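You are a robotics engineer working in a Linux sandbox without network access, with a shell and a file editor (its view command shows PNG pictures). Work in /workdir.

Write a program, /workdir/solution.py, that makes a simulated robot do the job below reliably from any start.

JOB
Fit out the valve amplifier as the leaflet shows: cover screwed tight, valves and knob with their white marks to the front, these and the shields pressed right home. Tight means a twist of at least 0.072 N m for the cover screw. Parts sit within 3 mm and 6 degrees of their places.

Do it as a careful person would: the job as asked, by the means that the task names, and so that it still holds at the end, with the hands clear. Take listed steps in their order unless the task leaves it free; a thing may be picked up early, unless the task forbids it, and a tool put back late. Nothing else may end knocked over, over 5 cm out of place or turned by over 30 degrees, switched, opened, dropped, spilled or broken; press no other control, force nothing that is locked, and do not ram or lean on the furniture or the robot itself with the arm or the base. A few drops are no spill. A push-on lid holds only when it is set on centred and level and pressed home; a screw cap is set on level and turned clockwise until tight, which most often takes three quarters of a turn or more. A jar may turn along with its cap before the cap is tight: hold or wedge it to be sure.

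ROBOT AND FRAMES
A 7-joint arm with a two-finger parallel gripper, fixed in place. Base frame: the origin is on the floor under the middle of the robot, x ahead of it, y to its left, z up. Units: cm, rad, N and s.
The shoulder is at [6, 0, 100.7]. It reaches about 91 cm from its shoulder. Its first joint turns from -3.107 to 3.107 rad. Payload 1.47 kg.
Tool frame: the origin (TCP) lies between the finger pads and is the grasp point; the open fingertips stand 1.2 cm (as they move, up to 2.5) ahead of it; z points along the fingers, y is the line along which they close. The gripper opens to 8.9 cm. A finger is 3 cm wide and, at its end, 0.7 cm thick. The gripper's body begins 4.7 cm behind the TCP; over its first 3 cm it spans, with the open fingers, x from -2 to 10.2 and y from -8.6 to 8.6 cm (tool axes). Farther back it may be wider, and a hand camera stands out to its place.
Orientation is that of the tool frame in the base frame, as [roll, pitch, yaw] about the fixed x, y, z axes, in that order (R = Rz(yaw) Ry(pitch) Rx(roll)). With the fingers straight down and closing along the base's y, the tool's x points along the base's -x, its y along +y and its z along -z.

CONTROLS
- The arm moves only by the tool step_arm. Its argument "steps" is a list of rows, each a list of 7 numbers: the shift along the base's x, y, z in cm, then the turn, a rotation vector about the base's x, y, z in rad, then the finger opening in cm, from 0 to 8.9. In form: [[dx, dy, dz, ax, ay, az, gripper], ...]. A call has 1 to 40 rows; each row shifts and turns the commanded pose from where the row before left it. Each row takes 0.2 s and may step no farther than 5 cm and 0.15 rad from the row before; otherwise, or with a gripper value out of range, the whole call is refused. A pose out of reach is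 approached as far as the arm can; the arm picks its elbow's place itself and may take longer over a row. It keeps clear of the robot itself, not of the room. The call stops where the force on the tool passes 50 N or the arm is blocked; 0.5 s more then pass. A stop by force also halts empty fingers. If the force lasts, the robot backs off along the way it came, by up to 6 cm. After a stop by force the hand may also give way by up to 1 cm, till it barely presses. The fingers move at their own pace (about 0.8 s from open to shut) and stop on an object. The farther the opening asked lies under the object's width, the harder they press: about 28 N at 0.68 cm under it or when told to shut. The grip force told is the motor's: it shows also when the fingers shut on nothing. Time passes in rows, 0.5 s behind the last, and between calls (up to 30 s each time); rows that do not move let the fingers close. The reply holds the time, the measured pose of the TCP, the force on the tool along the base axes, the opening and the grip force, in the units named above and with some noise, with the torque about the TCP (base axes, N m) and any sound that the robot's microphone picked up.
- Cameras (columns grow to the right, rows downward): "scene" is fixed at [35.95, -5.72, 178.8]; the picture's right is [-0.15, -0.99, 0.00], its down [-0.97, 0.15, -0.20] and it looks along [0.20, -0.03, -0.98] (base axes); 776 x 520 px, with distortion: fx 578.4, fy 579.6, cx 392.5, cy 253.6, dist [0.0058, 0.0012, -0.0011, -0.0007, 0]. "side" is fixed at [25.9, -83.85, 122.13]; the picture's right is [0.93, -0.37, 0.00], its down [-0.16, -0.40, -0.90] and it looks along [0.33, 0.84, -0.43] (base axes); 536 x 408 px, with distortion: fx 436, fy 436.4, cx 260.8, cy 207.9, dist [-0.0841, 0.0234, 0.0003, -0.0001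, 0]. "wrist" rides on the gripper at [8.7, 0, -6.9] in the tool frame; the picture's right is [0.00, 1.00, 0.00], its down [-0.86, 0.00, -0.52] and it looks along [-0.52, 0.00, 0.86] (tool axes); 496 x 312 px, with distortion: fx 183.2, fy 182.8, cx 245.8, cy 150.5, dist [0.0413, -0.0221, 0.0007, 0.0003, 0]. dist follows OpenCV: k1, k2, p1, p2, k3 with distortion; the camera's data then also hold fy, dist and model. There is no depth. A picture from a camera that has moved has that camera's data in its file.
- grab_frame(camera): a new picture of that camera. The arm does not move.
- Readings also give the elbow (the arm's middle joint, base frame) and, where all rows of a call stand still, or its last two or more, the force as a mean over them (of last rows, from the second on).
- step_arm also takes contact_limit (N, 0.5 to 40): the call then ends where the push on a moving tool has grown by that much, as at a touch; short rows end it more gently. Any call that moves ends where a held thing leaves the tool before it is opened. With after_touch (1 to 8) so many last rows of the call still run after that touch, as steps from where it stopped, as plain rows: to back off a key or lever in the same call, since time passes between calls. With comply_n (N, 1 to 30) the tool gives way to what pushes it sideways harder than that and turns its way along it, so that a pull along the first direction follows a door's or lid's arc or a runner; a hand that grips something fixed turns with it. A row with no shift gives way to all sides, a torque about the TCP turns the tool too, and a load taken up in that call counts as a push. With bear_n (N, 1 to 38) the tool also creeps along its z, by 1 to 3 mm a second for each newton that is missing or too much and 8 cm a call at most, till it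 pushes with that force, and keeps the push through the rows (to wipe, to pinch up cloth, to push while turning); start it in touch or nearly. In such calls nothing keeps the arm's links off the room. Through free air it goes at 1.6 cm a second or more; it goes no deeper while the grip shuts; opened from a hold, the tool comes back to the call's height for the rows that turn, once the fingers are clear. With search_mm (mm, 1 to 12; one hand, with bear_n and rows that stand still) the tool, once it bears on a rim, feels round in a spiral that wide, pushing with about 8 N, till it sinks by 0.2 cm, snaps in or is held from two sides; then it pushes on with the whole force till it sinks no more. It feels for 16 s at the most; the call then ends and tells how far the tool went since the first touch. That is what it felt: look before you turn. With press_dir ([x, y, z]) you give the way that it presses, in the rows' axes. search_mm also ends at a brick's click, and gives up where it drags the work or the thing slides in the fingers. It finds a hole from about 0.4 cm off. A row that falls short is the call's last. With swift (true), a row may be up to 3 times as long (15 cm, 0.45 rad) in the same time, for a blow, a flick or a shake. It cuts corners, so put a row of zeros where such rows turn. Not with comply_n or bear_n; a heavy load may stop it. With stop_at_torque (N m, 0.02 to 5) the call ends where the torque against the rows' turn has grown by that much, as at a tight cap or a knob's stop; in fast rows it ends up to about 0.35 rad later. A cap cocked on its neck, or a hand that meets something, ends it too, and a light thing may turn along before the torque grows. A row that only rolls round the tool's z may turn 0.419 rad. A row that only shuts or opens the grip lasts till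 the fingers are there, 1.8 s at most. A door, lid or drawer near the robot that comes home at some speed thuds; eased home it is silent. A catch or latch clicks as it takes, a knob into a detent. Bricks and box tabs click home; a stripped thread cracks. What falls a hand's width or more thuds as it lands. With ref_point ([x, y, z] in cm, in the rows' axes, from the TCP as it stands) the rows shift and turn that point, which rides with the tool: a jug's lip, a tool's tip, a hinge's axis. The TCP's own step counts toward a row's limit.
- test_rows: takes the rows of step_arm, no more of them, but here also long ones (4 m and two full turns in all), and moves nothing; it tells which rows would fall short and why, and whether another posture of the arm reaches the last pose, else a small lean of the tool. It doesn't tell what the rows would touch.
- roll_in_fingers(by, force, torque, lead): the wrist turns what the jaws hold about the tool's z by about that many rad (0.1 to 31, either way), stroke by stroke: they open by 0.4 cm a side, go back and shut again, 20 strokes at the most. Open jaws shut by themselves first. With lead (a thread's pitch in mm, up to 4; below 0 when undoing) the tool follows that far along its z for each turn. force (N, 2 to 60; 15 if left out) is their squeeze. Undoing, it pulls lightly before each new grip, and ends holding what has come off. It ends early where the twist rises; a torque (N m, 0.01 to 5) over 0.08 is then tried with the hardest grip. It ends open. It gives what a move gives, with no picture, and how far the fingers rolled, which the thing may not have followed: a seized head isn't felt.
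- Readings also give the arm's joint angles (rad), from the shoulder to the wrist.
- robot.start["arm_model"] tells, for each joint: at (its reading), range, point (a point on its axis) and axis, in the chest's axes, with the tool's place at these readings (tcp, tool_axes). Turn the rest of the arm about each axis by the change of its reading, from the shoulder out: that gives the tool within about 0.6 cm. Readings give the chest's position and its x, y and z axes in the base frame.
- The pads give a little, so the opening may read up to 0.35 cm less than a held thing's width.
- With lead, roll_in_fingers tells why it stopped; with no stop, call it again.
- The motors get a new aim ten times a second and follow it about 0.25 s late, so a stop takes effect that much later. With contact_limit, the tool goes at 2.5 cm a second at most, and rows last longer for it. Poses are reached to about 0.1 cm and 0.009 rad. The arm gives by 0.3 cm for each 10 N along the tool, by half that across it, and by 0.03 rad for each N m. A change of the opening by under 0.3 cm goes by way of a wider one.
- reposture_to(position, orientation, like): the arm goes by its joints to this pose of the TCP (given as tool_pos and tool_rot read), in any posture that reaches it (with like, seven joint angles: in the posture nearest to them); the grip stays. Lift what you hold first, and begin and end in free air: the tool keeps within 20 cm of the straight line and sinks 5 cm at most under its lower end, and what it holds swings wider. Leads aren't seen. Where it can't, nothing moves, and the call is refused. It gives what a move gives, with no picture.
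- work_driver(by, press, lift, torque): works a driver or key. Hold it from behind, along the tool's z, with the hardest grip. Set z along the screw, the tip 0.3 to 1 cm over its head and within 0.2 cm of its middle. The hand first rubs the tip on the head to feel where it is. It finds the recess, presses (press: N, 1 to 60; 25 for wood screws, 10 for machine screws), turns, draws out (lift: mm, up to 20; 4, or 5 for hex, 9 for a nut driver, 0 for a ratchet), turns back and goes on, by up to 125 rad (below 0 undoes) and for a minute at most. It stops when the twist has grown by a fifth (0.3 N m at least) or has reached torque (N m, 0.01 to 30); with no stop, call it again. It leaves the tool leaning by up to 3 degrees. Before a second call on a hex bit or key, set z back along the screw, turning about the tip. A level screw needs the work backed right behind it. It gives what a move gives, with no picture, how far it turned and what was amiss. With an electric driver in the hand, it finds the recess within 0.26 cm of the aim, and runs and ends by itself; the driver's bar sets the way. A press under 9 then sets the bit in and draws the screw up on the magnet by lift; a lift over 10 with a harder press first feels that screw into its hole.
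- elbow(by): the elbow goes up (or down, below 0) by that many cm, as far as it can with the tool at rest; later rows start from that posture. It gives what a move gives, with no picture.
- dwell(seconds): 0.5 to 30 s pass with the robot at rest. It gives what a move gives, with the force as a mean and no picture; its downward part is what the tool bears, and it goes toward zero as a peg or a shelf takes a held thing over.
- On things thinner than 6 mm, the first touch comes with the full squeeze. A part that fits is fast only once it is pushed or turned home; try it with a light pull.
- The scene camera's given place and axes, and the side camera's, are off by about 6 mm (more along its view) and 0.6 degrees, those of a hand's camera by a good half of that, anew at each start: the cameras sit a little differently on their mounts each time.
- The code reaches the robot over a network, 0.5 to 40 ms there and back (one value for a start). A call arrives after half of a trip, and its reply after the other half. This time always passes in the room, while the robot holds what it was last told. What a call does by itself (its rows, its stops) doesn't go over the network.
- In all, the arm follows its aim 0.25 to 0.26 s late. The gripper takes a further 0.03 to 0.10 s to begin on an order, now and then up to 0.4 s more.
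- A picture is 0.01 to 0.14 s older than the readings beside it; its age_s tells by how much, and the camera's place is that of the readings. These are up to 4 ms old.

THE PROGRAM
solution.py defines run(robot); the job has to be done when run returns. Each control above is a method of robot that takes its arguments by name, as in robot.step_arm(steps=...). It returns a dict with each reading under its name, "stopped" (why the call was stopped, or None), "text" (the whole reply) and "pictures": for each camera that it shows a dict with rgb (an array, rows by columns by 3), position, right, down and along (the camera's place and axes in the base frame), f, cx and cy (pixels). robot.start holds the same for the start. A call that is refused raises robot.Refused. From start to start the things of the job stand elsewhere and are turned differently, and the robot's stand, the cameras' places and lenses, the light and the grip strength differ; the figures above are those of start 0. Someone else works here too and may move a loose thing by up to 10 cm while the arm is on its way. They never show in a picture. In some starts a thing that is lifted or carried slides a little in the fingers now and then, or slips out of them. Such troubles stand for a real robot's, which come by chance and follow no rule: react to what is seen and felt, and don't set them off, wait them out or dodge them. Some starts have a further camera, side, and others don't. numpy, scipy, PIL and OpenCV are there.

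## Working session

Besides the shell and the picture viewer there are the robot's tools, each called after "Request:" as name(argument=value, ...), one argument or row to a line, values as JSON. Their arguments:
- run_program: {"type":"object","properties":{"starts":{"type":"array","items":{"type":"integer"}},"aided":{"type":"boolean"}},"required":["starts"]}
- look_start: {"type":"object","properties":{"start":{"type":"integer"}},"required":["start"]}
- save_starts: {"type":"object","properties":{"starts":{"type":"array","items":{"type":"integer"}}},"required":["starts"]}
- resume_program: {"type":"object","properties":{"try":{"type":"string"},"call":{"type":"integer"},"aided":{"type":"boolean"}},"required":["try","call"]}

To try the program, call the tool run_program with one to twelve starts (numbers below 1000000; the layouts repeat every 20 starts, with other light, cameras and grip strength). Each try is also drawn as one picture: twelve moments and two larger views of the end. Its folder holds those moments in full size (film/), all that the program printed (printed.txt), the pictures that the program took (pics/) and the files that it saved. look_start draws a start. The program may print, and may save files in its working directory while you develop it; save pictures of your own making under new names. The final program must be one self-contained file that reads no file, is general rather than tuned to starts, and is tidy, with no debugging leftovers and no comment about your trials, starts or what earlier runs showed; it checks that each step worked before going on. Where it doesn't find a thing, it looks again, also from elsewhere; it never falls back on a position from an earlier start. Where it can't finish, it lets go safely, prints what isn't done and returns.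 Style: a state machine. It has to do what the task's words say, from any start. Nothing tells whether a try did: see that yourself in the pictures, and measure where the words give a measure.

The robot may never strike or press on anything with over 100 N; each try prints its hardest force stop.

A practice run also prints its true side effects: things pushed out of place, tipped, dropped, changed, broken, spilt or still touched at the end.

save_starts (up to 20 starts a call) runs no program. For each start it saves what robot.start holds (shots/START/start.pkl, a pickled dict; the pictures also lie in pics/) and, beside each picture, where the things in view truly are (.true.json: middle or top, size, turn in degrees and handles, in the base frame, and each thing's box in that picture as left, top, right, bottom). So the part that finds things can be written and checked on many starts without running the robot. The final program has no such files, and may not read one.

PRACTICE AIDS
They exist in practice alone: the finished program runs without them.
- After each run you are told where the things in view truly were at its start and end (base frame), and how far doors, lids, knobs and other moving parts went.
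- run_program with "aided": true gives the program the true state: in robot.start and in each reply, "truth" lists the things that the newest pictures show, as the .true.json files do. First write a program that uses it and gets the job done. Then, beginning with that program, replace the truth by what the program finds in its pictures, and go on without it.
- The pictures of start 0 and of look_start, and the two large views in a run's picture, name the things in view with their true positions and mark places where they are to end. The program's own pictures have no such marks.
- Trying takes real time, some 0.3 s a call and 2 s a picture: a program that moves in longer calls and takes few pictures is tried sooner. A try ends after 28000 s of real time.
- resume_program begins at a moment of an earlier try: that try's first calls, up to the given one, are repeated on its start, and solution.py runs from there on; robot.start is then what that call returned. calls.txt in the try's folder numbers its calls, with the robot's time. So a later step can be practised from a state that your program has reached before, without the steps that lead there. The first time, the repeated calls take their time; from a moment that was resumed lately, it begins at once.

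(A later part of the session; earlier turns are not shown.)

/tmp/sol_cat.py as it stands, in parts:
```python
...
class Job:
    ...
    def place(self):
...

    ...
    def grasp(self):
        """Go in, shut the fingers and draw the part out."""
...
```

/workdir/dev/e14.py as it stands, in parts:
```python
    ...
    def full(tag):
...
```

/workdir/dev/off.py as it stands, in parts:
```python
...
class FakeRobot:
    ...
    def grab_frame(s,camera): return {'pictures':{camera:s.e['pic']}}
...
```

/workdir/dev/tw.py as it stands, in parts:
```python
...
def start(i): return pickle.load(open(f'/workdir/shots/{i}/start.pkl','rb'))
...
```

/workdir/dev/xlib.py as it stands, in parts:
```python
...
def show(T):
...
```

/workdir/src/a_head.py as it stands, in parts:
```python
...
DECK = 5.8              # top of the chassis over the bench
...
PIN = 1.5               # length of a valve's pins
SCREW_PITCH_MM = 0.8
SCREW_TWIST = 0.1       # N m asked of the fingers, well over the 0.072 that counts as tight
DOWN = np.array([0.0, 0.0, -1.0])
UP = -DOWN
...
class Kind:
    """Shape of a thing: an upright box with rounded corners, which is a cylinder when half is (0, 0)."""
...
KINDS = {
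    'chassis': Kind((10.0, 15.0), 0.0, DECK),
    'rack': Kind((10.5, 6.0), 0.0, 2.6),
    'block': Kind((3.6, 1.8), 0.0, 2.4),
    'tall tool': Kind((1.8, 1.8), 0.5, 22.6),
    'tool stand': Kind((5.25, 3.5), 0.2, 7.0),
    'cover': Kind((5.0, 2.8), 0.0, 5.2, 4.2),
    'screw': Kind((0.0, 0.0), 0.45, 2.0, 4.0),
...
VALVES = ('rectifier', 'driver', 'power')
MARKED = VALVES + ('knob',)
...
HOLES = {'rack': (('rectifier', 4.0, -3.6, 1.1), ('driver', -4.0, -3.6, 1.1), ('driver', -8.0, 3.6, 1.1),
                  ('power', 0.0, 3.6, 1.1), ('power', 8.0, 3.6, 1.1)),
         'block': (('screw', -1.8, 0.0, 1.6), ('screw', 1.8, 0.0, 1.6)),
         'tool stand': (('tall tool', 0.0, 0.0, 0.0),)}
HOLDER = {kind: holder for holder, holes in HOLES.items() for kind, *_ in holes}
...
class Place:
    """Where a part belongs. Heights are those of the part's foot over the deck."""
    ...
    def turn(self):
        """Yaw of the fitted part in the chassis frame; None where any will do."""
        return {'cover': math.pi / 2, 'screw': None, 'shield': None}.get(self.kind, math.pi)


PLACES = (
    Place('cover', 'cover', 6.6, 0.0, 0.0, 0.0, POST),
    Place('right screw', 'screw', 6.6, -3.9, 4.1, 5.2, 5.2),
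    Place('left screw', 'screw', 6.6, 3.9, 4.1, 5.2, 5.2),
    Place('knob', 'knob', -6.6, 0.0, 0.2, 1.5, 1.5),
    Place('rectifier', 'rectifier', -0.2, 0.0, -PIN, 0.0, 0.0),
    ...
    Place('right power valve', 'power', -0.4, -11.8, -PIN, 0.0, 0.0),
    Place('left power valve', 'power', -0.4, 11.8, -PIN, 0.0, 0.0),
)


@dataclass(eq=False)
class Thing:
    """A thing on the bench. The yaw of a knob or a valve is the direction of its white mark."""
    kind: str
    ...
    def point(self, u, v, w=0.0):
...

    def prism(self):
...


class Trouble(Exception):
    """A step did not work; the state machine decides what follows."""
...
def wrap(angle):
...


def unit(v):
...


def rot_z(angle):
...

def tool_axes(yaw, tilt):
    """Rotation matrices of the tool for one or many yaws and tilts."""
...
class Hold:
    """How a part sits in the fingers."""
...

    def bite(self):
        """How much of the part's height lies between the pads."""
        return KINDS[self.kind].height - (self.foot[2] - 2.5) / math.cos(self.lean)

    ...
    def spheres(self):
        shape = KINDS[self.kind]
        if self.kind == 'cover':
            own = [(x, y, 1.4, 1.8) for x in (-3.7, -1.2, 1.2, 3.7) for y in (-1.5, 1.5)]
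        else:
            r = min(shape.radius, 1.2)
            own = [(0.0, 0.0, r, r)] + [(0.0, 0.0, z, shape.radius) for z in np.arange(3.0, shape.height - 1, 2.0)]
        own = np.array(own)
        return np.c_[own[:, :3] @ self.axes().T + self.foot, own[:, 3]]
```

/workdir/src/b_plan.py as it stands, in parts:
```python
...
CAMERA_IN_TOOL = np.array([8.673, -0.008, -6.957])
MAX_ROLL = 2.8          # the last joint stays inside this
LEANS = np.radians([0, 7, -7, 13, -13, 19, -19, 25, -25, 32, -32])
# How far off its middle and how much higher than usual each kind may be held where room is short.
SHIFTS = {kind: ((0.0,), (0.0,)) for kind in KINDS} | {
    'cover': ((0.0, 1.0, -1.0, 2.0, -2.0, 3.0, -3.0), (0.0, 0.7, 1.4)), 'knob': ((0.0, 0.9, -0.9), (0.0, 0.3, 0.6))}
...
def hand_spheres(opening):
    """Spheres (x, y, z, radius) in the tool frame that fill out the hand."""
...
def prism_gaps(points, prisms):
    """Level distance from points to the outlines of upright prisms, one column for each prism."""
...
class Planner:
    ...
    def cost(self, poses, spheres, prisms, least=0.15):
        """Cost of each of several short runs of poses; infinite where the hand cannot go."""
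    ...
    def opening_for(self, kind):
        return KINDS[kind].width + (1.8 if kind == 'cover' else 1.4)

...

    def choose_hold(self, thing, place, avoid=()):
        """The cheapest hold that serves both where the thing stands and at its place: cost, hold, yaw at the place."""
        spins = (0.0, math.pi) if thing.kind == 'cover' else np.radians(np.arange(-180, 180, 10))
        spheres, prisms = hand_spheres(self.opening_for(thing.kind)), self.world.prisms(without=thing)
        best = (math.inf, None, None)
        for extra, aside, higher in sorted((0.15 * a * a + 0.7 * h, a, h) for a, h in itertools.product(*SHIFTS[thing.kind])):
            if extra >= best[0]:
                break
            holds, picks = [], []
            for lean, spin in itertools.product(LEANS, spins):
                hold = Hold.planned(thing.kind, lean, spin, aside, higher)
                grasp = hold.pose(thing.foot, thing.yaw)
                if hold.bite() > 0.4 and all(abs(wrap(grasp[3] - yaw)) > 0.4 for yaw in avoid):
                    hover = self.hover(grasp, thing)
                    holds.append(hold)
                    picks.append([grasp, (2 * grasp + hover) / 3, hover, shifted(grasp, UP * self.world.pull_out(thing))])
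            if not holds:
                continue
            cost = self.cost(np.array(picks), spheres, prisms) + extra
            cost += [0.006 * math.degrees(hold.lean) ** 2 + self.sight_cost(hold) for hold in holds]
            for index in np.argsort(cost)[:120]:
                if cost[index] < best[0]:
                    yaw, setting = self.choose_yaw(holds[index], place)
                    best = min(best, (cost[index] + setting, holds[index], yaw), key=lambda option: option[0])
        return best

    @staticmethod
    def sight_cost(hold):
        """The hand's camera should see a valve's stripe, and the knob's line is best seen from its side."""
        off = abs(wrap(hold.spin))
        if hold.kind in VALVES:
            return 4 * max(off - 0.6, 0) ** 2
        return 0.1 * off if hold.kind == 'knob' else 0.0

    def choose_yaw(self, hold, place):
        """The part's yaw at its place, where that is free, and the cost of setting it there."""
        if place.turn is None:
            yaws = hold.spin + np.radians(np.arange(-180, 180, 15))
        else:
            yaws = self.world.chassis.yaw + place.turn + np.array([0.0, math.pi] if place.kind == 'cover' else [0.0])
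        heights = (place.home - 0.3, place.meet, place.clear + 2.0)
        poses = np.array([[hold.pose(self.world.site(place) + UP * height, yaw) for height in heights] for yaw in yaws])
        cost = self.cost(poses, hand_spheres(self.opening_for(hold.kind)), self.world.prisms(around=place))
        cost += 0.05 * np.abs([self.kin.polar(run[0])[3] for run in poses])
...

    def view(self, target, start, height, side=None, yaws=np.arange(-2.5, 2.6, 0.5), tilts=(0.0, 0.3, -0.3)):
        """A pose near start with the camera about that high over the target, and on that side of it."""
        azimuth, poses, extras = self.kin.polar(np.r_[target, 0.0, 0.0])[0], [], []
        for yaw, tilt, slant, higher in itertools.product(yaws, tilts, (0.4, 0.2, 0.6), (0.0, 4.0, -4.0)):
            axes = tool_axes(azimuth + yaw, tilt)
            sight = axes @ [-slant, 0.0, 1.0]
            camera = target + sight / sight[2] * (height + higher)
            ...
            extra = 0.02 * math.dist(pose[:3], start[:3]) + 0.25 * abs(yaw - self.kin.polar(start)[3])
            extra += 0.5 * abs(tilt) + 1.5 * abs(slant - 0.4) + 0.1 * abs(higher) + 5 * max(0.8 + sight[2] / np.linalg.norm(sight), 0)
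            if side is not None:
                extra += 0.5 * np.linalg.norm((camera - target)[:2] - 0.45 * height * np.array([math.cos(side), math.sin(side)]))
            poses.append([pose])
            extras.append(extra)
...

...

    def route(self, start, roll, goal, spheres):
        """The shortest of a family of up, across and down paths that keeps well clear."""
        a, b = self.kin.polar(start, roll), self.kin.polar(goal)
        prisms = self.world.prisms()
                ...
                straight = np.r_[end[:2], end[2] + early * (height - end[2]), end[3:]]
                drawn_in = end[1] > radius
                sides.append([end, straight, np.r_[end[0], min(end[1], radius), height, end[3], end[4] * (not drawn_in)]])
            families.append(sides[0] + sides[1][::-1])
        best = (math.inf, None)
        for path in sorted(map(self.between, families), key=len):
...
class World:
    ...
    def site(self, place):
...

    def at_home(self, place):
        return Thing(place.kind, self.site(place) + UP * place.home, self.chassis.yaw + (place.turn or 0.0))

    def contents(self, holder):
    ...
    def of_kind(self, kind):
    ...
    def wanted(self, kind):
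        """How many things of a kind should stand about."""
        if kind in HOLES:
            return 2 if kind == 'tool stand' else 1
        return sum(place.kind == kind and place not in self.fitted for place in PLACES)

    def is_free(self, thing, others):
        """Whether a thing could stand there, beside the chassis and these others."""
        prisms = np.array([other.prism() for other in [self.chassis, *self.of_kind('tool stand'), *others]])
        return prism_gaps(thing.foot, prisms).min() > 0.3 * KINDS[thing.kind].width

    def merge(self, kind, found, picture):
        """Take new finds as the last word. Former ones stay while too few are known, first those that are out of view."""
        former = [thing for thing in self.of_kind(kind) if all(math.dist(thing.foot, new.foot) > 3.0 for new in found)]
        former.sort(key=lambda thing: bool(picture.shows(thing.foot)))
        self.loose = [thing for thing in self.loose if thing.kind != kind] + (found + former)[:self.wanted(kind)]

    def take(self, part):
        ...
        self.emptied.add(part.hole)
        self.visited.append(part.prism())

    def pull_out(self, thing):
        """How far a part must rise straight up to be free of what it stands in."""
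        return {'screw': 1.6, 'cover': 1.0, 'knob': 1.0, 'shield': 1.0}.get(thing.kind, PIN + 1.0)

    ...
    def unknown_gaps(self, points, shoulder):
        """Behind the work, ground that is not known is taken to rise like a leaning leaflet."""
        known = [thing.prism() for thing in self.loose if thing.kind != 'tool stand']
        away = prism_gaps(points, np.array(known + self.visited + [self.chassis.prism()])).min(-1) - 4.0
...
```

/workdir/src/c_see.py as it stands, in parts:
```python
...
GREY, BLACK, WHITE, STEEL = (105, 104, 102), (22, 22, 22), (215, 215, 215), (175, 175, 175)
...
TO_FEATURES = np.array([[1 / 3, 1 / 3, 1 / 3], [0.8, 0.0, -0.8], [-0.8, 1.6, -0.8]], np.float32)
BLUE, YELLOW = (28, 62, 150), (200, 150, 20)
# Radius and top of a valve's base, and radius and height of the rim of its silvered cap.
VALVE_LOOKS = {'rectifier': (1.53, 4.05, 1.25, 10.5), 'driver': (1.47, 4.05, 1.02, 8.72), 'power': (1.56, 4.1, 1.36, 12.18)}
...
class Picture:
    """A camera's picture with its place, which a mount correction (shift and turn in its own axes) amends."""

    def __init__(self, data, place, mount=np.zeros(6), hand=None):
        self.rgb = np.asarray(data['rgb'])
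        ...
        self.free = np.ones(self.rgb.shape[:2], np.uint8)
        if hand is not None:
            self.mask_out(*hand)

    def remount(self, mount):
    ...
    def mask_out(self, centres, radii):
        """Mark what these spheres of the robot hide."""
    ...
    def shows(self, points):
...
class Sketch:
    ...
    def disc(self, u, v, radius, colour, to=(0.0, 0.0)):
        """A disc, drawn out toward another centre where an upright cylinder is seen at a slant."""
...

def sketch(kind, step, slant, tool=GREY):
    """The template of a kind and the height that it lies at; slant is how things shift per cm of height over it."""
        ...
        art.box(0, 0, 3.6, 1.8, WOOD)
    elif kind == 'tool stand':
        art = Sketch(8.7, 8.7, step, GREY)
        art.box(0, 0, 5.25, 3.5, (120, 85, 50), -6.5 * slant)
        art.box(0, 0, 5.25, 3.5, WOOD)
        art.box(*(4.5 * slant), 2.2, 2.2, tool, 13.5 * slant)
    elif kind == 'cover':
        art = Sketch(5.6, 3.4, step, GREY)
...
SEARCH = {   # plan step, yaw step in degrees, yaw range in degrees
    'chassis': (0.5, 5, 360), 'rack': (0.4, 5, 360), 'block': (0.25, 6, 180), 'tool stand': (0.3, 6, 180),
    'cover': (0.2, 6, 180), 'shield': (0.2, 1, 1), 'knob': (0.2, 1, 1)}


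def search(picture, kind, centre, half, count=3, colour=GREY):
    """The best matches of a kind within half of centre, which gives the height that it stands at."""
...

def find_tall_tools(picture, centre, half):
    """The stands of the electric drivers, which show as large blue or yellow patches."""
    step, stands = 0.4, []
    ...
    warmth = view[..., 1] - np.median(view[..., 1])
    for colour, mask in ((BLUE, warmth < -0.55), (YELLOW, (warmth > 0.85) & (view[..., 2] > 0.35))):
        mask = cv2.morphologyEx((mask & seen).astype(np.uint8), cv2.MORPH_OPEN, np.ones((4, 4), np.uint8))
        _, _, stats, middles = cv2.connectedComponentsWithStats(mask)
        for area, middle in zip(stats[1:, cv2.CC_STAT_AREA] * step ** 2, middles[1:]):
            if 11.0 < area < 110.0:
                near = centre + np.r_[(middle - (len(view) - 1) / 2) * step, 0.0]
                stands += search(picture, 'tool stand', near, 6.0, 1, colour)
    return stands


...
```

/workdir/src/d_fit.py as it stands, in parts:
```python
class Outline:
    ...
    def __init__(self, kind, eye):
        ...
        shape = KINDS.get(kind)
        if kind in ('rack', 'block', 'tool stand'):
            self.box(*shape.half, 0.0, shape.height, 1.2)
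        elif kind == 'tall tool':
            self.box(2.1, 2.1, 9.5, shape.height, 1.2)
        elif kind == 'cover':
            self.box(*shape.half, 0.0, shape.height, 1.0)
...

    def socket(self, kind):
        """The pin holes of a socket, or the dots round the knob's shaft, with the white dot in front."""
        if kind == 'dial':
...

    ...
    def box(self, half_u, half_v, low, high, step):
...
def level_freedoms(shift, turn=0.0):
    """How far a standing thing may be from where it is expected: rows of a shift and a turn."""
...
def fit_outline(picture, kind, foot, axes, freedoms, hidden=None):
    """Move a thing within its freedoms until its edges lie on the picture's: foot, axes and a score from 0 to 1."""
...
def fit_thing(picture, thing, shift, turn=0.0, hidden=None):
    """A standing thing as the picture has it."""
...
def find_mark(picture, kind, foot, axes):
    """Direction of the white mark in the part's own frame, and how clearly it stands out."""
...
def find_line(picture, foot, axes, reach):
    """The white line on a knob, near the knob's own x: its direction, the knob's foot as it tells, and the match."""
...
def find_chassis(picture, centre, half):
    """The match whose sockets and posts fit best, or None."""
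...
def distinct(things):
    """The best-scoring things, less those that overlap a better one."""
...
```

View /workdir/v/pics.png

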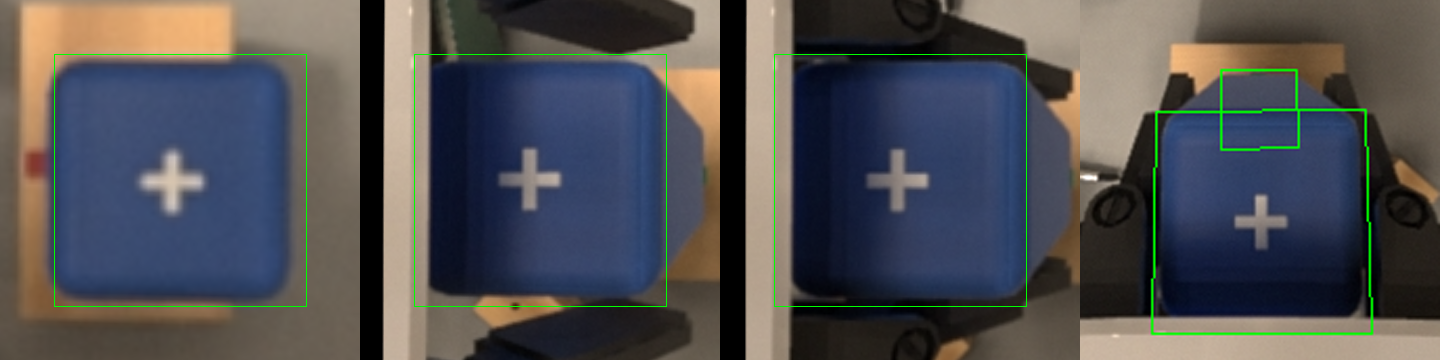

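```bash
cd /workdir; cp -r src /tmp/src_bak_2; python3 - <<'E'
def edit(p, *pairs):
    s=open(p).read()
    for a,b in pairs:
        assert s.count(a)==1,(p,a,s.count(a))
        s=s.replace(a,b)
    open(p,'w').write(s)
edit('src/a_head.py',
("""SCREW_PITCH_MM = 0.8
SCREW_TWIST = 0.1       # N m asked of the fingers, well over the 0.072 that counts as tight
""","""SCREW_TWIST = 0.1       # N m at which the screwdriver is stopped, well over the 0.072 that counts as tight
GIVE = 0.03             # cm that the arm gives for each N along the tool
"""),
("""    'tall tool': Kind((1.8, 1.8), 0.5, 22.6),
    'tool stand': Kind((5.25, 3.5), 0.2, 7.0),
""","""    'stand': Kind((5.25, 3.5), 0.2, 7.0),
    'other stand': Kind((5.25, 3.5), 0.2, 7.0),
    'tool': Kind((1.7, 1.7), 0.4, 22.0, 18.4),      # the blue electric screwdriver that the leaflet shows
    'other tool': Kind((1.7, 1.7), 0.6, 22.0),      # the yellow one of the kit next door
"""),
("""         'tool stand': (('tall tool', 0.0, 0.0, 0.0),)}""","""         'stand': (('tool', 0.0, 0.0, 0.6),), 'other stand': (('other tool', 0.0, 0.0, 0.6),)}"""),
("""{'cover': math.pi / 2, 'screw': None, 'shield': None}.get(self.kind, math.pi)""","""math.pi if self.kind in MARKED else math.pi / 2 if self.kind == 'cover' else None"""),
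("""    Place('left power valve', 'power', -0.4, 11.8, -PIN, 0.0, 0.0),
)
""","""    Place('left power valve', 'power', -0.4, 11.8, -PIN, 0.0, 0.0),
)
# Where the screwdriver's tip works.
HEADS = tuple(replace(place, kind='tool', home=5.42, meet=5.92, clear=6.1) for place in PLACES if place.kind == 'screw')
STEPS = (*(('fit', place) for place in PLACES[:3]), *(('tighten', head) for head in HEADS),
         ('put back', replace(HEADS[-1], name='screwdriver')), *(('fit', place) for place in PLACES[3:]))
"""),
("""            own = [(x, y, 1.4, 1.8) for x in (-3.7, -1.2, 1.2, 3.7) for y in (-1.5, 1.5)]
""","""            own = [(x, y, 1.4, 1.8) for x in (-3.7, -1.2, 1.2, 3.7) for y in (-1.5, 1.5)]
        elif self.kind == 'tool':
            own = [(0.0, 0.0, z, 0.5) for z in (0.5, 2.0, 4.0, 6.0)] + [(0.0, 0.0, z, 2.6) for z in (10.0, 13.0, 16.0, 19.0, 20.5)]
"""))
edit('src/b_plan.py',
("""LEANS = np.radians([0, 7, -7, 13, -13, 19, -19, 25, -25, 32, -32])
""","""LEANS = np.radians([0, 7, -7, 13, -13, 19, -19, 25, -25, 32, -32])
TOOL_LEANS = np.radians(np.arange(0, 56, 5))
"""),
("""KINDS[kind].width + (1.8 if kind == 'cover' else 1.4)""","""KINDS[kind].width + {'cover': 1.8, 'tool': 2.4}.get(kind, 1.4)"""),
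('''    def choose_hold(self, thing, place, avoid=()):
        """The cheapest hold that serves both where the thing stands and at its place: cost, hold, yaw at the place."""
        spins = (0.0, math.pi) if thing.kind == 'cover' else np.radians(np.arange(-180, 180, 10))
''','''    def choose_hold(self, thing, place):
        """The cheapest hold that serves both where the thing stands and at its place, after its cost."""
        spins = np.radians(np.arange(-180, 180, {'cover': 180, 'tool': 90}.get(thing.kind, 10)))
        leans, places = (TOOL_LEANS, HEADS) if thing.kind == 'tool' else (LEANS, [place])
'''),
("best = (math.inf, None, None)","best = (math.inf, None)"),
("itertools.product(LEANS, spins)","itertools.product(leans, spins)"),
("if hold.bite() > 0.4 and all(abs(wrap(grasp[3] - yaw)) > 0.4 for yaw in avoid):","if hold.bite() > 0.4:"),
("""            cost += [0.006 * math.degrees(hold.lean) ** 2 + self.sight_cost(hold) for hold in holds]
""","""            cost += [self.own_cost(hold) for hold in holds]
"""),
("""                    yaw, setting = self.choose_yaw(holds[index], place)
                    best = min(best, (cost[index] + setting, holds[index], yaw), key=lambda option: option[0])
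""","""                    setting = max(self.choose_yaw(holds[index], each)[1] for each in places)
                    best = min(best, (cost[index] + setting, holds[index]), key=lambda option: option[0])
"""),
('''    def sight_cost(hold):
        """The hand's camera should see a valve's stripe, and the knob's line is best seen from its side."""
        off = abs(wrap(hold.spin))
        if hold.kind in VALVES:
            return 4 * max(off - 0.6, 0) ** 2
        return 0.1 * off if hold.kind == 'knob' else 0.0
''','''    def own_cost(hold):
        """An upright hand is best, and its camera should see a valve's stripe."""
        leaning = (0.001 if hold.kind == 'tool' else 0.006) * math.degrees(hold.lean) ** 2
        return leaning + 6 * max(abs(wrap(hold.spin)) - 0.5, 0) ** 2 * (hold.kind in VALVES)
'''),
("""        heights = (place.home - 0.3, place.meet, place.clear + 2.0)
        poses = np.array([[hold.pose(self.world.site(place) + UP * height, yaw) for height in heights] for yaw in yaws])
""","""        stages = ((place.home - 0.3, -0.35 * (place.kind == 'tool')), (place.meet, 0.0), (place.clear + 2.0, 0.0))
        poses = np.array([[hold.pose(self.world.site(place) + UP * height, yaw + turn) for height, turn in stages] for yaw in yaws])
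"""),
("""    def view(self, target, start, height, side=None, yaws=np.arange(-2.5, 2.6, 0.5), tilts=(0.0, 0.3, -0.3)):
        \"\"\"A pose near start with the camera about that high over the target, and on that side of it.\"\"\"
""","""    def view(self, target, start, height, side=None, slant=0.4, yaws=np.arange(-2.5, 2.6, 0.5), tilts=(0.0, 0.3, -0.3)):
        \"\"\"A pose near start with the camera about that high over the target, and by that slant to that side of it.\"\"\"
"""),
("for yaw, tilt, slant, higher in itertools.product(yaws, tilts, (0.4, 0.2, 0.6), (0.0, 4.0, -4.0)):","for yaw, tilt, off, higher in itertools.product(yaws, tilts, (0.4, 0.2, 0.6), (0.0, 4.0, -4.0)):"),
("sight = axes @ [-slant, 0.0, 1.0]","sight = axes @ [-off, 0.0, 1.0]"),
("1.5 * abs(slant - 0.4)","1.5 * abs(off - 0.4)"),
("(camera - target)[:2] - 0.45 * height * np.array([math.cos(side), math.sin(side)]))","(camera - target)[:2] - slant * height * rot_z(side)[:2, 0])"),
('''    def route(self, start, roll, goal, spheres):
        """The shortest of a family of up, across and down paths that keeps well clear."""
''','''    def route(self, start, roll, goal, spheres, steady):
        """The shortest of a family of up, across and down paths that keeps well clear; a steady one keeps the tilt."""
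'''),
("drawn_in = end[1] > radius\n","upright = end[1] > radius and not steady\n"),
("end[4] * (not drawn_in)","end[4] * (not upright)"),
("""        if kind in HOLES:
            return 2 if kind == 'tool stand' else 1
        return sum(place.kind == kind and place not in self.fitted for place in PLACES)
""","""        return 1 if kind in HOLES else sum(place.kind == kind and place not in self.fitted for place in PLACES)

    def lacks(self, kind):
        \"\"\"Whether too few things of a kind are known, not counting those that were looked for in vain.\"\"\"
        return sum(thing.score > 0 for thing in self.of_kind(kind)) < self.wanted(kind)

    def doubt(self, kind):
        for thing in self.of_kind(kind):
            thing.score = 0.0
"""),
("[self.chassis, *self.of_kind('tool stand'), *others]","[self.chassis, *others]"),
("former.sort(key=lambda thing: bool(picture.shows(thing.foot)))","former.sort(key=lambda thing: (thing.score == 0, bool(picture.shows(thing.foot))))"),
("""        self.visited.append(part.prism())

""","""        if part.kind != 'tool':
            self.visited.append(part.prism())

"""),
("{'screw': 1.6, 'cover': 1.0, 'knob': 1.0, 'shield': 1.0}.get(thing.kind, PIN + 1.0)","PIN + 1.0 if thing.kind in VALVES else {'screw': 1.6, 'tool': 7.6}.get(thing.kind, 1.0)"),
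("if thing.kind != 'tool stand']","if 'stand' not in thing.kind]"))
edit('src/c_see.py',
("BLUE, YELLOW = (28, 62, 150), (200, 150, 20)\n","TOOL_COLOURS = {'stand': (28, 62, 150), 'other stand': (200, 150, 20)}\n"),
("def sketch(kind, step, slant, tool=GREY):","def sketch(kind, step, slant, tool=None):"),
("    elif kind == 'tool stand':\n","    elif kind in TOOL_COLOURS:\n"),
("""        art.box(*(4.5 * slant), 2.2, 2.2, tool, 13.5 * slant)
""","""        art.disc(0, 0, 0.5, (90, 65, 40))
        if tool is not None:
            art.box(*(4.5 * slant), 2.2, 2.2, tool, 13.5 * slant)
"""),
("""'block': (0.25, 6, 180), 'tool stand': (0.3, 6, 180),
    'cover'""","""'block': (0.25, 6, 180), 'stand': (0.3, 6, 180),
    'other stand': (0.3, 6, 180), 'cover'"""),
("count=3, colour=GREY):","count=3, colour=None):"),
('''def find_tall_tools(picture, centre, half):
    """The stands of the electric drivers, which show as large blue or yellow patches."""''','''def search_stand(picture, kind, centre, half):
    """Matches of a stand with its electric screwdriver, which shows as a large blue or yellow patch."""'''),
("""    for colour, mask in ((BLUE, warmth < -0.55), (YELLOW, (warmth > 0.85) & (view[..., 2] > 0.35))):
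        mask = cv2.morphologyEx((mask & seen).astype(np.uint8), cv2.MORPH_OPEN, np.ones((4, 4), np.uint8))
        _, _, stats, middles = cv2.connectedComponentsWithStats(mask)
        for area, middle in zip(stats[1:, cv2.CC_STAT_AREA] * step ** 2, middles[1:]):
            if 11.0 < area < 110.0:
                near = centre + np.r_[(middle - (len(view) - 1) / 2) * step, 0.0]
                stands += search(picture, 'tool stand', near, 6.0, 1, colour)
    return stands
""","""    mask = warmth < -0.55 if kind == 'stand' else (warmth > 0.85) & (view[..., 2] > 0.35)
    mask = cv2.morphologyEx((mask & seen).astype(np.uint8), cv2.MORPH_OPEN, np.ones((4, 4), np.uint8))
    _, _, stats, middles = cv2.connectedComponentsWithStats(mask)
    for area, middle in zip(stats[1:, cv2.CC_STAT_AREA] * step ** 2, middles[1:]):
        if 11.0 < area < 130.0:
            near = centre + np.r_[(middle - (len(view) - 1) / 2) * step, 0.0]
            stands += search(picture, kind, near, 6.0, 1, TOOL_COLOURS[kind])
    return [stand for stand in stands if stand.score > 0.45]
"""))
edit('src/d_fit.py',
("if kind in ('rack', 'block', 'tool stand'):","if kind in HOLES:"),
("""        elif kind == 'tall tool':
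            self.box(2.1, 2.1, 9.5, shape.height, 1.2)
""","""        elif kind == 'tool':
            self.screwdriver(shape.height)
"""),
("""    def socket(self, kind):
""","""    def screwdriver(self, top):
        \"\"\"The white cross on its top, the rims of its body and the body's two outer edges.\"\"\"
        for turn in (rot_z(quarter * math.pi / 2) for quarter in range(4)):
            for side in (-0.12, 0.12):
                self.line(turn @ (0.18, side, top), turn @ (0.5, side, top), 0.16)
            self.line(turn @ (0.53, -0.08, top), turn @ (0.53, 0.08, top), 0.16)
            facing = self.eye @ turn[:, 0] > 2.1
            self.line(*(turn @ (2.08, end, 8.8 if facing else top - 0.3) for end in (-1.5, 1.5)), 0.5)
            if facing != (self.eye @ turn[:, 1] > 2.1):
                self.line(turn @ (2.0, 2.0, 9.5), turn @ (2.0, 2.0, top - 1.0), 2.0)

    def socket(self, kind):
"""))
E
cat > src/e_arm.py <<'E'


# ------------------------------------------------------------------------------------------------ arm and eyes

class Arm:
    """The robot's controls in terms of hand poses."""

    def __init__(self, robot):
        self.robot, self.opening = robot, min(robot.start['finger_gap'], 8.9)
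        self.snapped = False        # whether the part in work has been heard to snap home
        self.note(robot.start)

    def note(self, reply):
        self.reply, self.gap, self.joints = reply, reply['finger_gap'], np.array(reply['joint angles'])
        self.position = np.array(reply['tool_pos'], float)
        self.axes = Rotation.from_euler('xyz', reply['tool_rot']).as_matrix()
        heard = reply.get('text', '').partition('heard')[2].partition('\n')[0]
        if 'snap' in heard or 'pop' in heard:
            self.snapped = heard.rfind('snap') > heard.rfind('pop')

    @property
    def pose(self):
        return np.r_[self.position, math.atan2(self.axes[0, 1], -self.axes[1, 1]), math.atan2(self.axes[2, 0], -self.axes[2, 2])]

    @property
    def load(self):
        """The force that pushes the hand up."""
        return self.reply.get('mean force', self.reply['force'])[2]

    def at(self, point):
        """Where a point of the tool frame is."""
        return self.position + self.axes @ point

    def step(self, rows, **options):
        """Run rows of shifts and turns; tells whether they all ran."""
        for first in range(0, len(rows), 40):
            steps = [[*map(float, row), float(self.opening)] for row in rows[first:first + 40]]
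            self.note(self.robot.step_arm(steps=steps, **options))
            if self.reply['stopped'] or 'out of reach' in self.reply['text']:
                return False
        return True

    def nudge(self, shift):
        """Shift the hand a little, and rest while the force is read."""
        self.step([np.r_[shift, 0.0, 0.0, 0.0], np.zeros(6), np.zeros(6)])

    def rows_through(self, poses):
        turns = Rotation.from_matrix([self.axes, *tool_axes(poses[:, 3], poses[:, 4])])
        return np.c_[np.diff(np.vstack([self.position, poses[:, :3]]), axis=0), (turns[1:] * turns[:-1].inv()).as_rotvec()]

    def follow(self, poses):
        """Go through the poses of a planned path and come to rest."""
        if not self.step(np.r_[self.rows_through(poses), np.zeros((1, 6))]):
            raise Trouble(f"the arm was stopped on its way: {self.reply['stopped'] or 'out of reach'}")

    def line(self, pose, pace=0.5, touch=None):
        """Go straight to a pose, by pace for each row; tells whether it got there without a touch."""
        whole = self.rows_through(pose[None])[0]
        count = math.ceil(max(np.linalg.norm(whole[:3]) / pace, np.linalg.norm(whole[3:]) / 0.06, 1))
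        return self.step([whole / count] * count, **({'contact_limit': touch} if touch else {}))

    def align(self, pose, point, tolerance=0.05):
        """Nudge the hand until a point of the tool frame lies where it would at this pose.

        The joints move in small jumps, so the tolerance is eased from try to try."""
        axes = tool_axes(*pose[3:])
        for attempt in range(12):
            miss = pose[:3] + axes @ point - self.at(point)
            turn = Rotation.from_matrix(axes @ self.axes.T).as_rotvec()
            turn *= np.linalg.norm(turn) > 0.007 + 0.001 * attempt
            if np.linalg.norm(miss * [1, 1, 0.4]) < tolerance + 0.004 * attempt and not turn.any():
                return
            row = (0.6 if attempt else 0.9) * np.r_[miss - np.cross(turn, self.axes @ point), turn]
            self.step([row / max(np.linalg.norm(row[:3]), np.linalg.norm(row[3:]) / 0.06, 1.0)])

    def fingers(self, opening):
        self.opening = float(np.clip(opening, 0.0, 8.9))
        self.step(np.zeros((1, 6)))

    def bear(self, force, rows=8, slide=(0.0, 0.0)):
        """Press straight down with a force, sliding sideways at first."""
        steps = np.zeros((rows, 6))
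        steps[:3, :2] = np.divide(slide, 3)
        self.step(steps, bear_n=force, press_dir=DOWN.tolist())

    def run_screwdriver(self):
        """Press on the screwdriver, which then runs, for some seconds; tells whether the twist has reached its mark.

        The hand creeps round with the bit, as the stop by torque needs a turn to measure against."""
        self.step([[0, 0, 0, 0, 0, -0.004]] * 40, bear_n=8.0, press_dir=DOWN.tolist(), stop_at_torque=SCREW_TWIST)
        return 'torque grew' in (self.reply['stopped'] or '') or abs(self.reply['moment'][2]) > 1.5 * SCREW_TWIST

    def reposture(self, joints):
        """Take the posture nearest to these joint angles, with the tool where it is."""
        self.note(self.robot.reposture_to(position=self.position.tolist(), like=joints.tolist(),
                                          orientation=Rotation.from_matrix(self.axes).as_euler('xyz').tolist()))


class Eyes:
    """Takes pictures and finds the things of the job in them."""

    def __init__(self, robot, arm, world):
        self.robot, self.arm, self.world = robot, arm, world
        self.mount = np.zeros(6)
        self.corrections = {}       # for each fixed camera, its true place and axes

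    def hand(self):
        spheres = hand_spheres(self.arm.gap)
        picture = Picture(self.robot.grab_frame(camera='wrist')['pictures']['wrist'], self.arm.at(CAMERA_IN_TOOL), self.mount)
        self.mask(picture, spheres[spheres[:, 2] > -6.0])
        return picture

    def mask(self, picture, spheres):
        """Leave out of a picture what these spheres of the tool frame hide."""
        picture.mask_out(self.arm.position + spheres[:, :3] @ self.arm.axes.T, spheres[:, 3] + 0.25)

    def fixed(self, camera):
        links = [np.array(self.arm.reply['elbow']), self.arm.at([0.0, 0.0, -30.0]), self.arm.position]
        centres = np.concatenate([np.linspace(a, b, 10) for a, b in zip(links, links[1:])])
        data = self.robot.grab_frame(camera=camera)['pictures'][camera]
        picture = Picture(data, data['position'])
        picture.mask_out(centres, np.full(len(centres), 6.0))
        if camera in self.corrections:
            picture.place, picture.axes = self.corrections[camera]
        return picture

    def correct(self, camera, picture):
        """Shift a fixed camera so that it shows the chassis where the hand's camera has measured it."""
        true = self.world.chassis
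        seen = find_chassis(picture, true.foot, 5.0)
        if seen is not None:
            freedoms = np.r_[level_freedoms(0.3, 0.02), [np.r_[3.0 * unit(true.foot - picture.place), 0, 0, 0]]]
            foot, axes, _ = fit_outline(picture, 'chassis', seen.foot, rot_z(seen.yaw), freedoms)
            turn = rot_z(true.yaw) @ axes.T
            self.corrections[camera] = picture.place, picture.axes = true.foot + turn @ (picture.place - foot), turn @ picture.axes

    def fit_chassis(self, picture, guess):
        """The chassis by those of its landmarks that its parts do not hide."""
        prisms = np.array([thing.prism() for thing in [guess, *(self.world.at_home(place, guess) for place in self.world.fitted)]])

        def hidden(points):
            sight = picture.place - points
            rays = points[:, None] + np.arange(0.2, 13.0, 0.8)[:, None] * (sight / sight[:, 2:])[:, None]
            return ((prism_gaps(rays, prisms) < 0) & (rays[..., 2, None] < prisms[:, 6])).any((1, 2))
        return fit_thing(picture, guess, 0.8, 0.07, hidden)

    def refind_chassis(self, picture):
        """The chassis near where it was, or None."""
        former = self.world.chassis
        guesses = [former] + [guess for guess in search(picture, 'chassis', former.foot, 14.0, 4)
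                              if abs(wrap(guess.yaw - former.yaw)) < 1.0]
        best = max((self.fit_chassis(picture, guess) for guess in guesses), key=lambda thing: thing.score)
        return best if best.score > 0.45 else None

    def take_stock(self, picture, centre, half, kinds=('stand', 'other stand', 'rack', 'cover', 'shield', 'block', 'knob')):
        """Find the loose things round centre and bring the world up to date; returns what was found.

        A thing that is not where one was known must show better than one that is."""
        world, centre, fresh = self.world, np.r_[centre[:2], self.world.bench], []
        for kind in filter(world.wanted, kinds):
            found, known = [], world.of_kind(kind)
            upright = kind in TOOL_COLOURS and (kind, 0) not in world.emptied
            for guess in search_stand(picture, kind, centre, half) if upright else search(picture, kind, centre, half, 5):
                if guess.score > 0.25 and world.is_free(guess, fresh):
                    former = min(known, key=lambda other: math.dist(other.foot, guess.foot), default=None)
                    moved = math.inf if former is None else math.dist(former.foot, guess.foot)
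                    thing = self.verify(picture, guess, former)
                    if thing.score > (0.5 if moved < 3.0 else 0.56 if world.lacks(kind) else 0.62 if moved < 13.0 else 1.0):
                        found.append(thing)
            found = distinct(found)[:world.wanted(kind)]
            world.merge(kind, found, picture)
            fresh += found
        return fresh

    def verify(self, picture, guess, former):
        """Fit a match by its edges, and check it by what only the real thing has."""
        thing = fit_thing(picture, guess, 0.8, 0.1 * (KINDS[guess.kind].half[0] > 0))
        if thing.kind == 'rack':
            valves = [fit_thing(picture, valve, 0.3).score for valve in self.world.contents(thing)]
            thing.score = 0.5 * thing.score + 0.5 * np.mean([score for score in valves if score] or [thing.score])
        elif thing.kind == 'knob':
            mark, clarity = find_mark(picture, 'knob', thing.foot, np.eye(3))
            thing.yaw, thing.score = mark, thing.score * (clarity > 0.25)
        elif thing.kind in HOLES and former is not None and abs(wrap(thing.yaw - former.yaw)) > math.pi / 2:
            thing.yaw = wrap(thing.yaw + math.pi)
        return thing

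    def part(self, picture, thing, shift):
        """Measure a part where it stands, and tell whether its mark shows; None if it is not there."""
        found = fit_thing(picture, thing, shift, 0.1 * (KINDS[thing.kind].half[0] > 0))
        if found.score < 0.5:
            return None, False
        mark = self.mark(picture, thing.kind, found.foot, np.eye(3))
        if mark is not None:
            found.yaw = mark
        return found, mark is not None or thing.kind not in MARKED

    @staticmethod
    def mark(picture, kind, foot, axes):
        """Direction of a part's white mark in these axes; None if it has none or it does not show."""
        if kind not in MARKED:
            return None
        mark, clarity = find_mark(picture, kind, foot, axes)
        if clarity < (0.085 if kind == 'driver' else 0.3):
            return None
        return mark + (find_line(picture, foot, axes @ rot_z(mark), 0.3)[0] if kind == 'knob' else 0.0)

    def held(self, picture, hold):
        """How the part sits in the fingers as the picture has it; None if it does not show."""
        arm = self.arm
        foot, axes, across = arm.at(hold.foot), arm.axes @ hold.axes(), arm.axes[:, 1]
        along = np.cross(across, axes[:, 2])
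        if hold.kind == 'knob':
            # Only its line shows against the dark fingers; a shift of that is taken as a slide along the knob's axis.
            turn, apparent, score = find_line(picture, foot, axes, 0.9)
            sight = foot + axes[:, 2] * KINDS['knob'].height - picture.place
            foot = foot - axes[:, 2] * ((apparent - foot) @ along) * (sight @ axes[:, 2]) / (sight @ along)
            score -= 0.4
        else:
            freedoms = [np.r_[0.6 * along, 0, 0, 0]]
            if hold.kind != 'screw':
                freedoms += [np.r_[0.8 * axes[:, 2], 0, 0, 0], 0.1 * np.r_[np.cross(across, foot - arm.position), across]]
            foot, axes, score = fit_outline(picture, hold.kind, foot, axes, np.array(freedoms))
            turn = self.mark(picture, hold.kind, foot, axes) or 0.0
        upright = arm.axes.T @ axes[:, 2]
        seen = Hold(hold.kind, arm.axes.T @ (foot - arm.position), math.atan2(upright[0], -upright[2]), hold.spin + turn)
        return seen if score > 0.4 else None
E
python3 - <<'E'
def edit(p, *pairs):
    s=open(p).read()
    for a,b in pairs:
        assert s.count(a)==1,(p,a,s.count(a))
        s=s.replace(a,b)
    open(p,'w').write(s)
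edit('/workdir/src/c_see.py',("mount=np.zeros(6), hand=None):","mount=np.zeros(6)):"),("""        if hand is not None:
            self.mask_out(*hand)
""",""))
edit('/workdir/src/b_plan.py',("""    def at_home(self, place):
        return Thing(place.kind, self.site(place) + UP * place.home, self.chassis.yaw + (place.turn or 0.0))
""","""    def at_home(self, place, chassis=None):
        chassis = chassis or self.chassis
        return Thing(place.kind, chassis.point(place.u, place.v, DECK + place.home), chassis.yaw + (place.turn or 0.0))
"""))
edit('/workdir/src/a_head.py',("""    def bite(self):
""","""    def moved(self, before, after):
        \"\"\"This hold, changed as the one before has changed into the one after.\"\"\"
        return Hold(self.kind, self.foot + after.foot - before.foot, self.lean + after.lean - before.lean,
                    self.spin + after.spin - before.spin)

    def bite(self):
"""))
E
```

```text
(no output)
```

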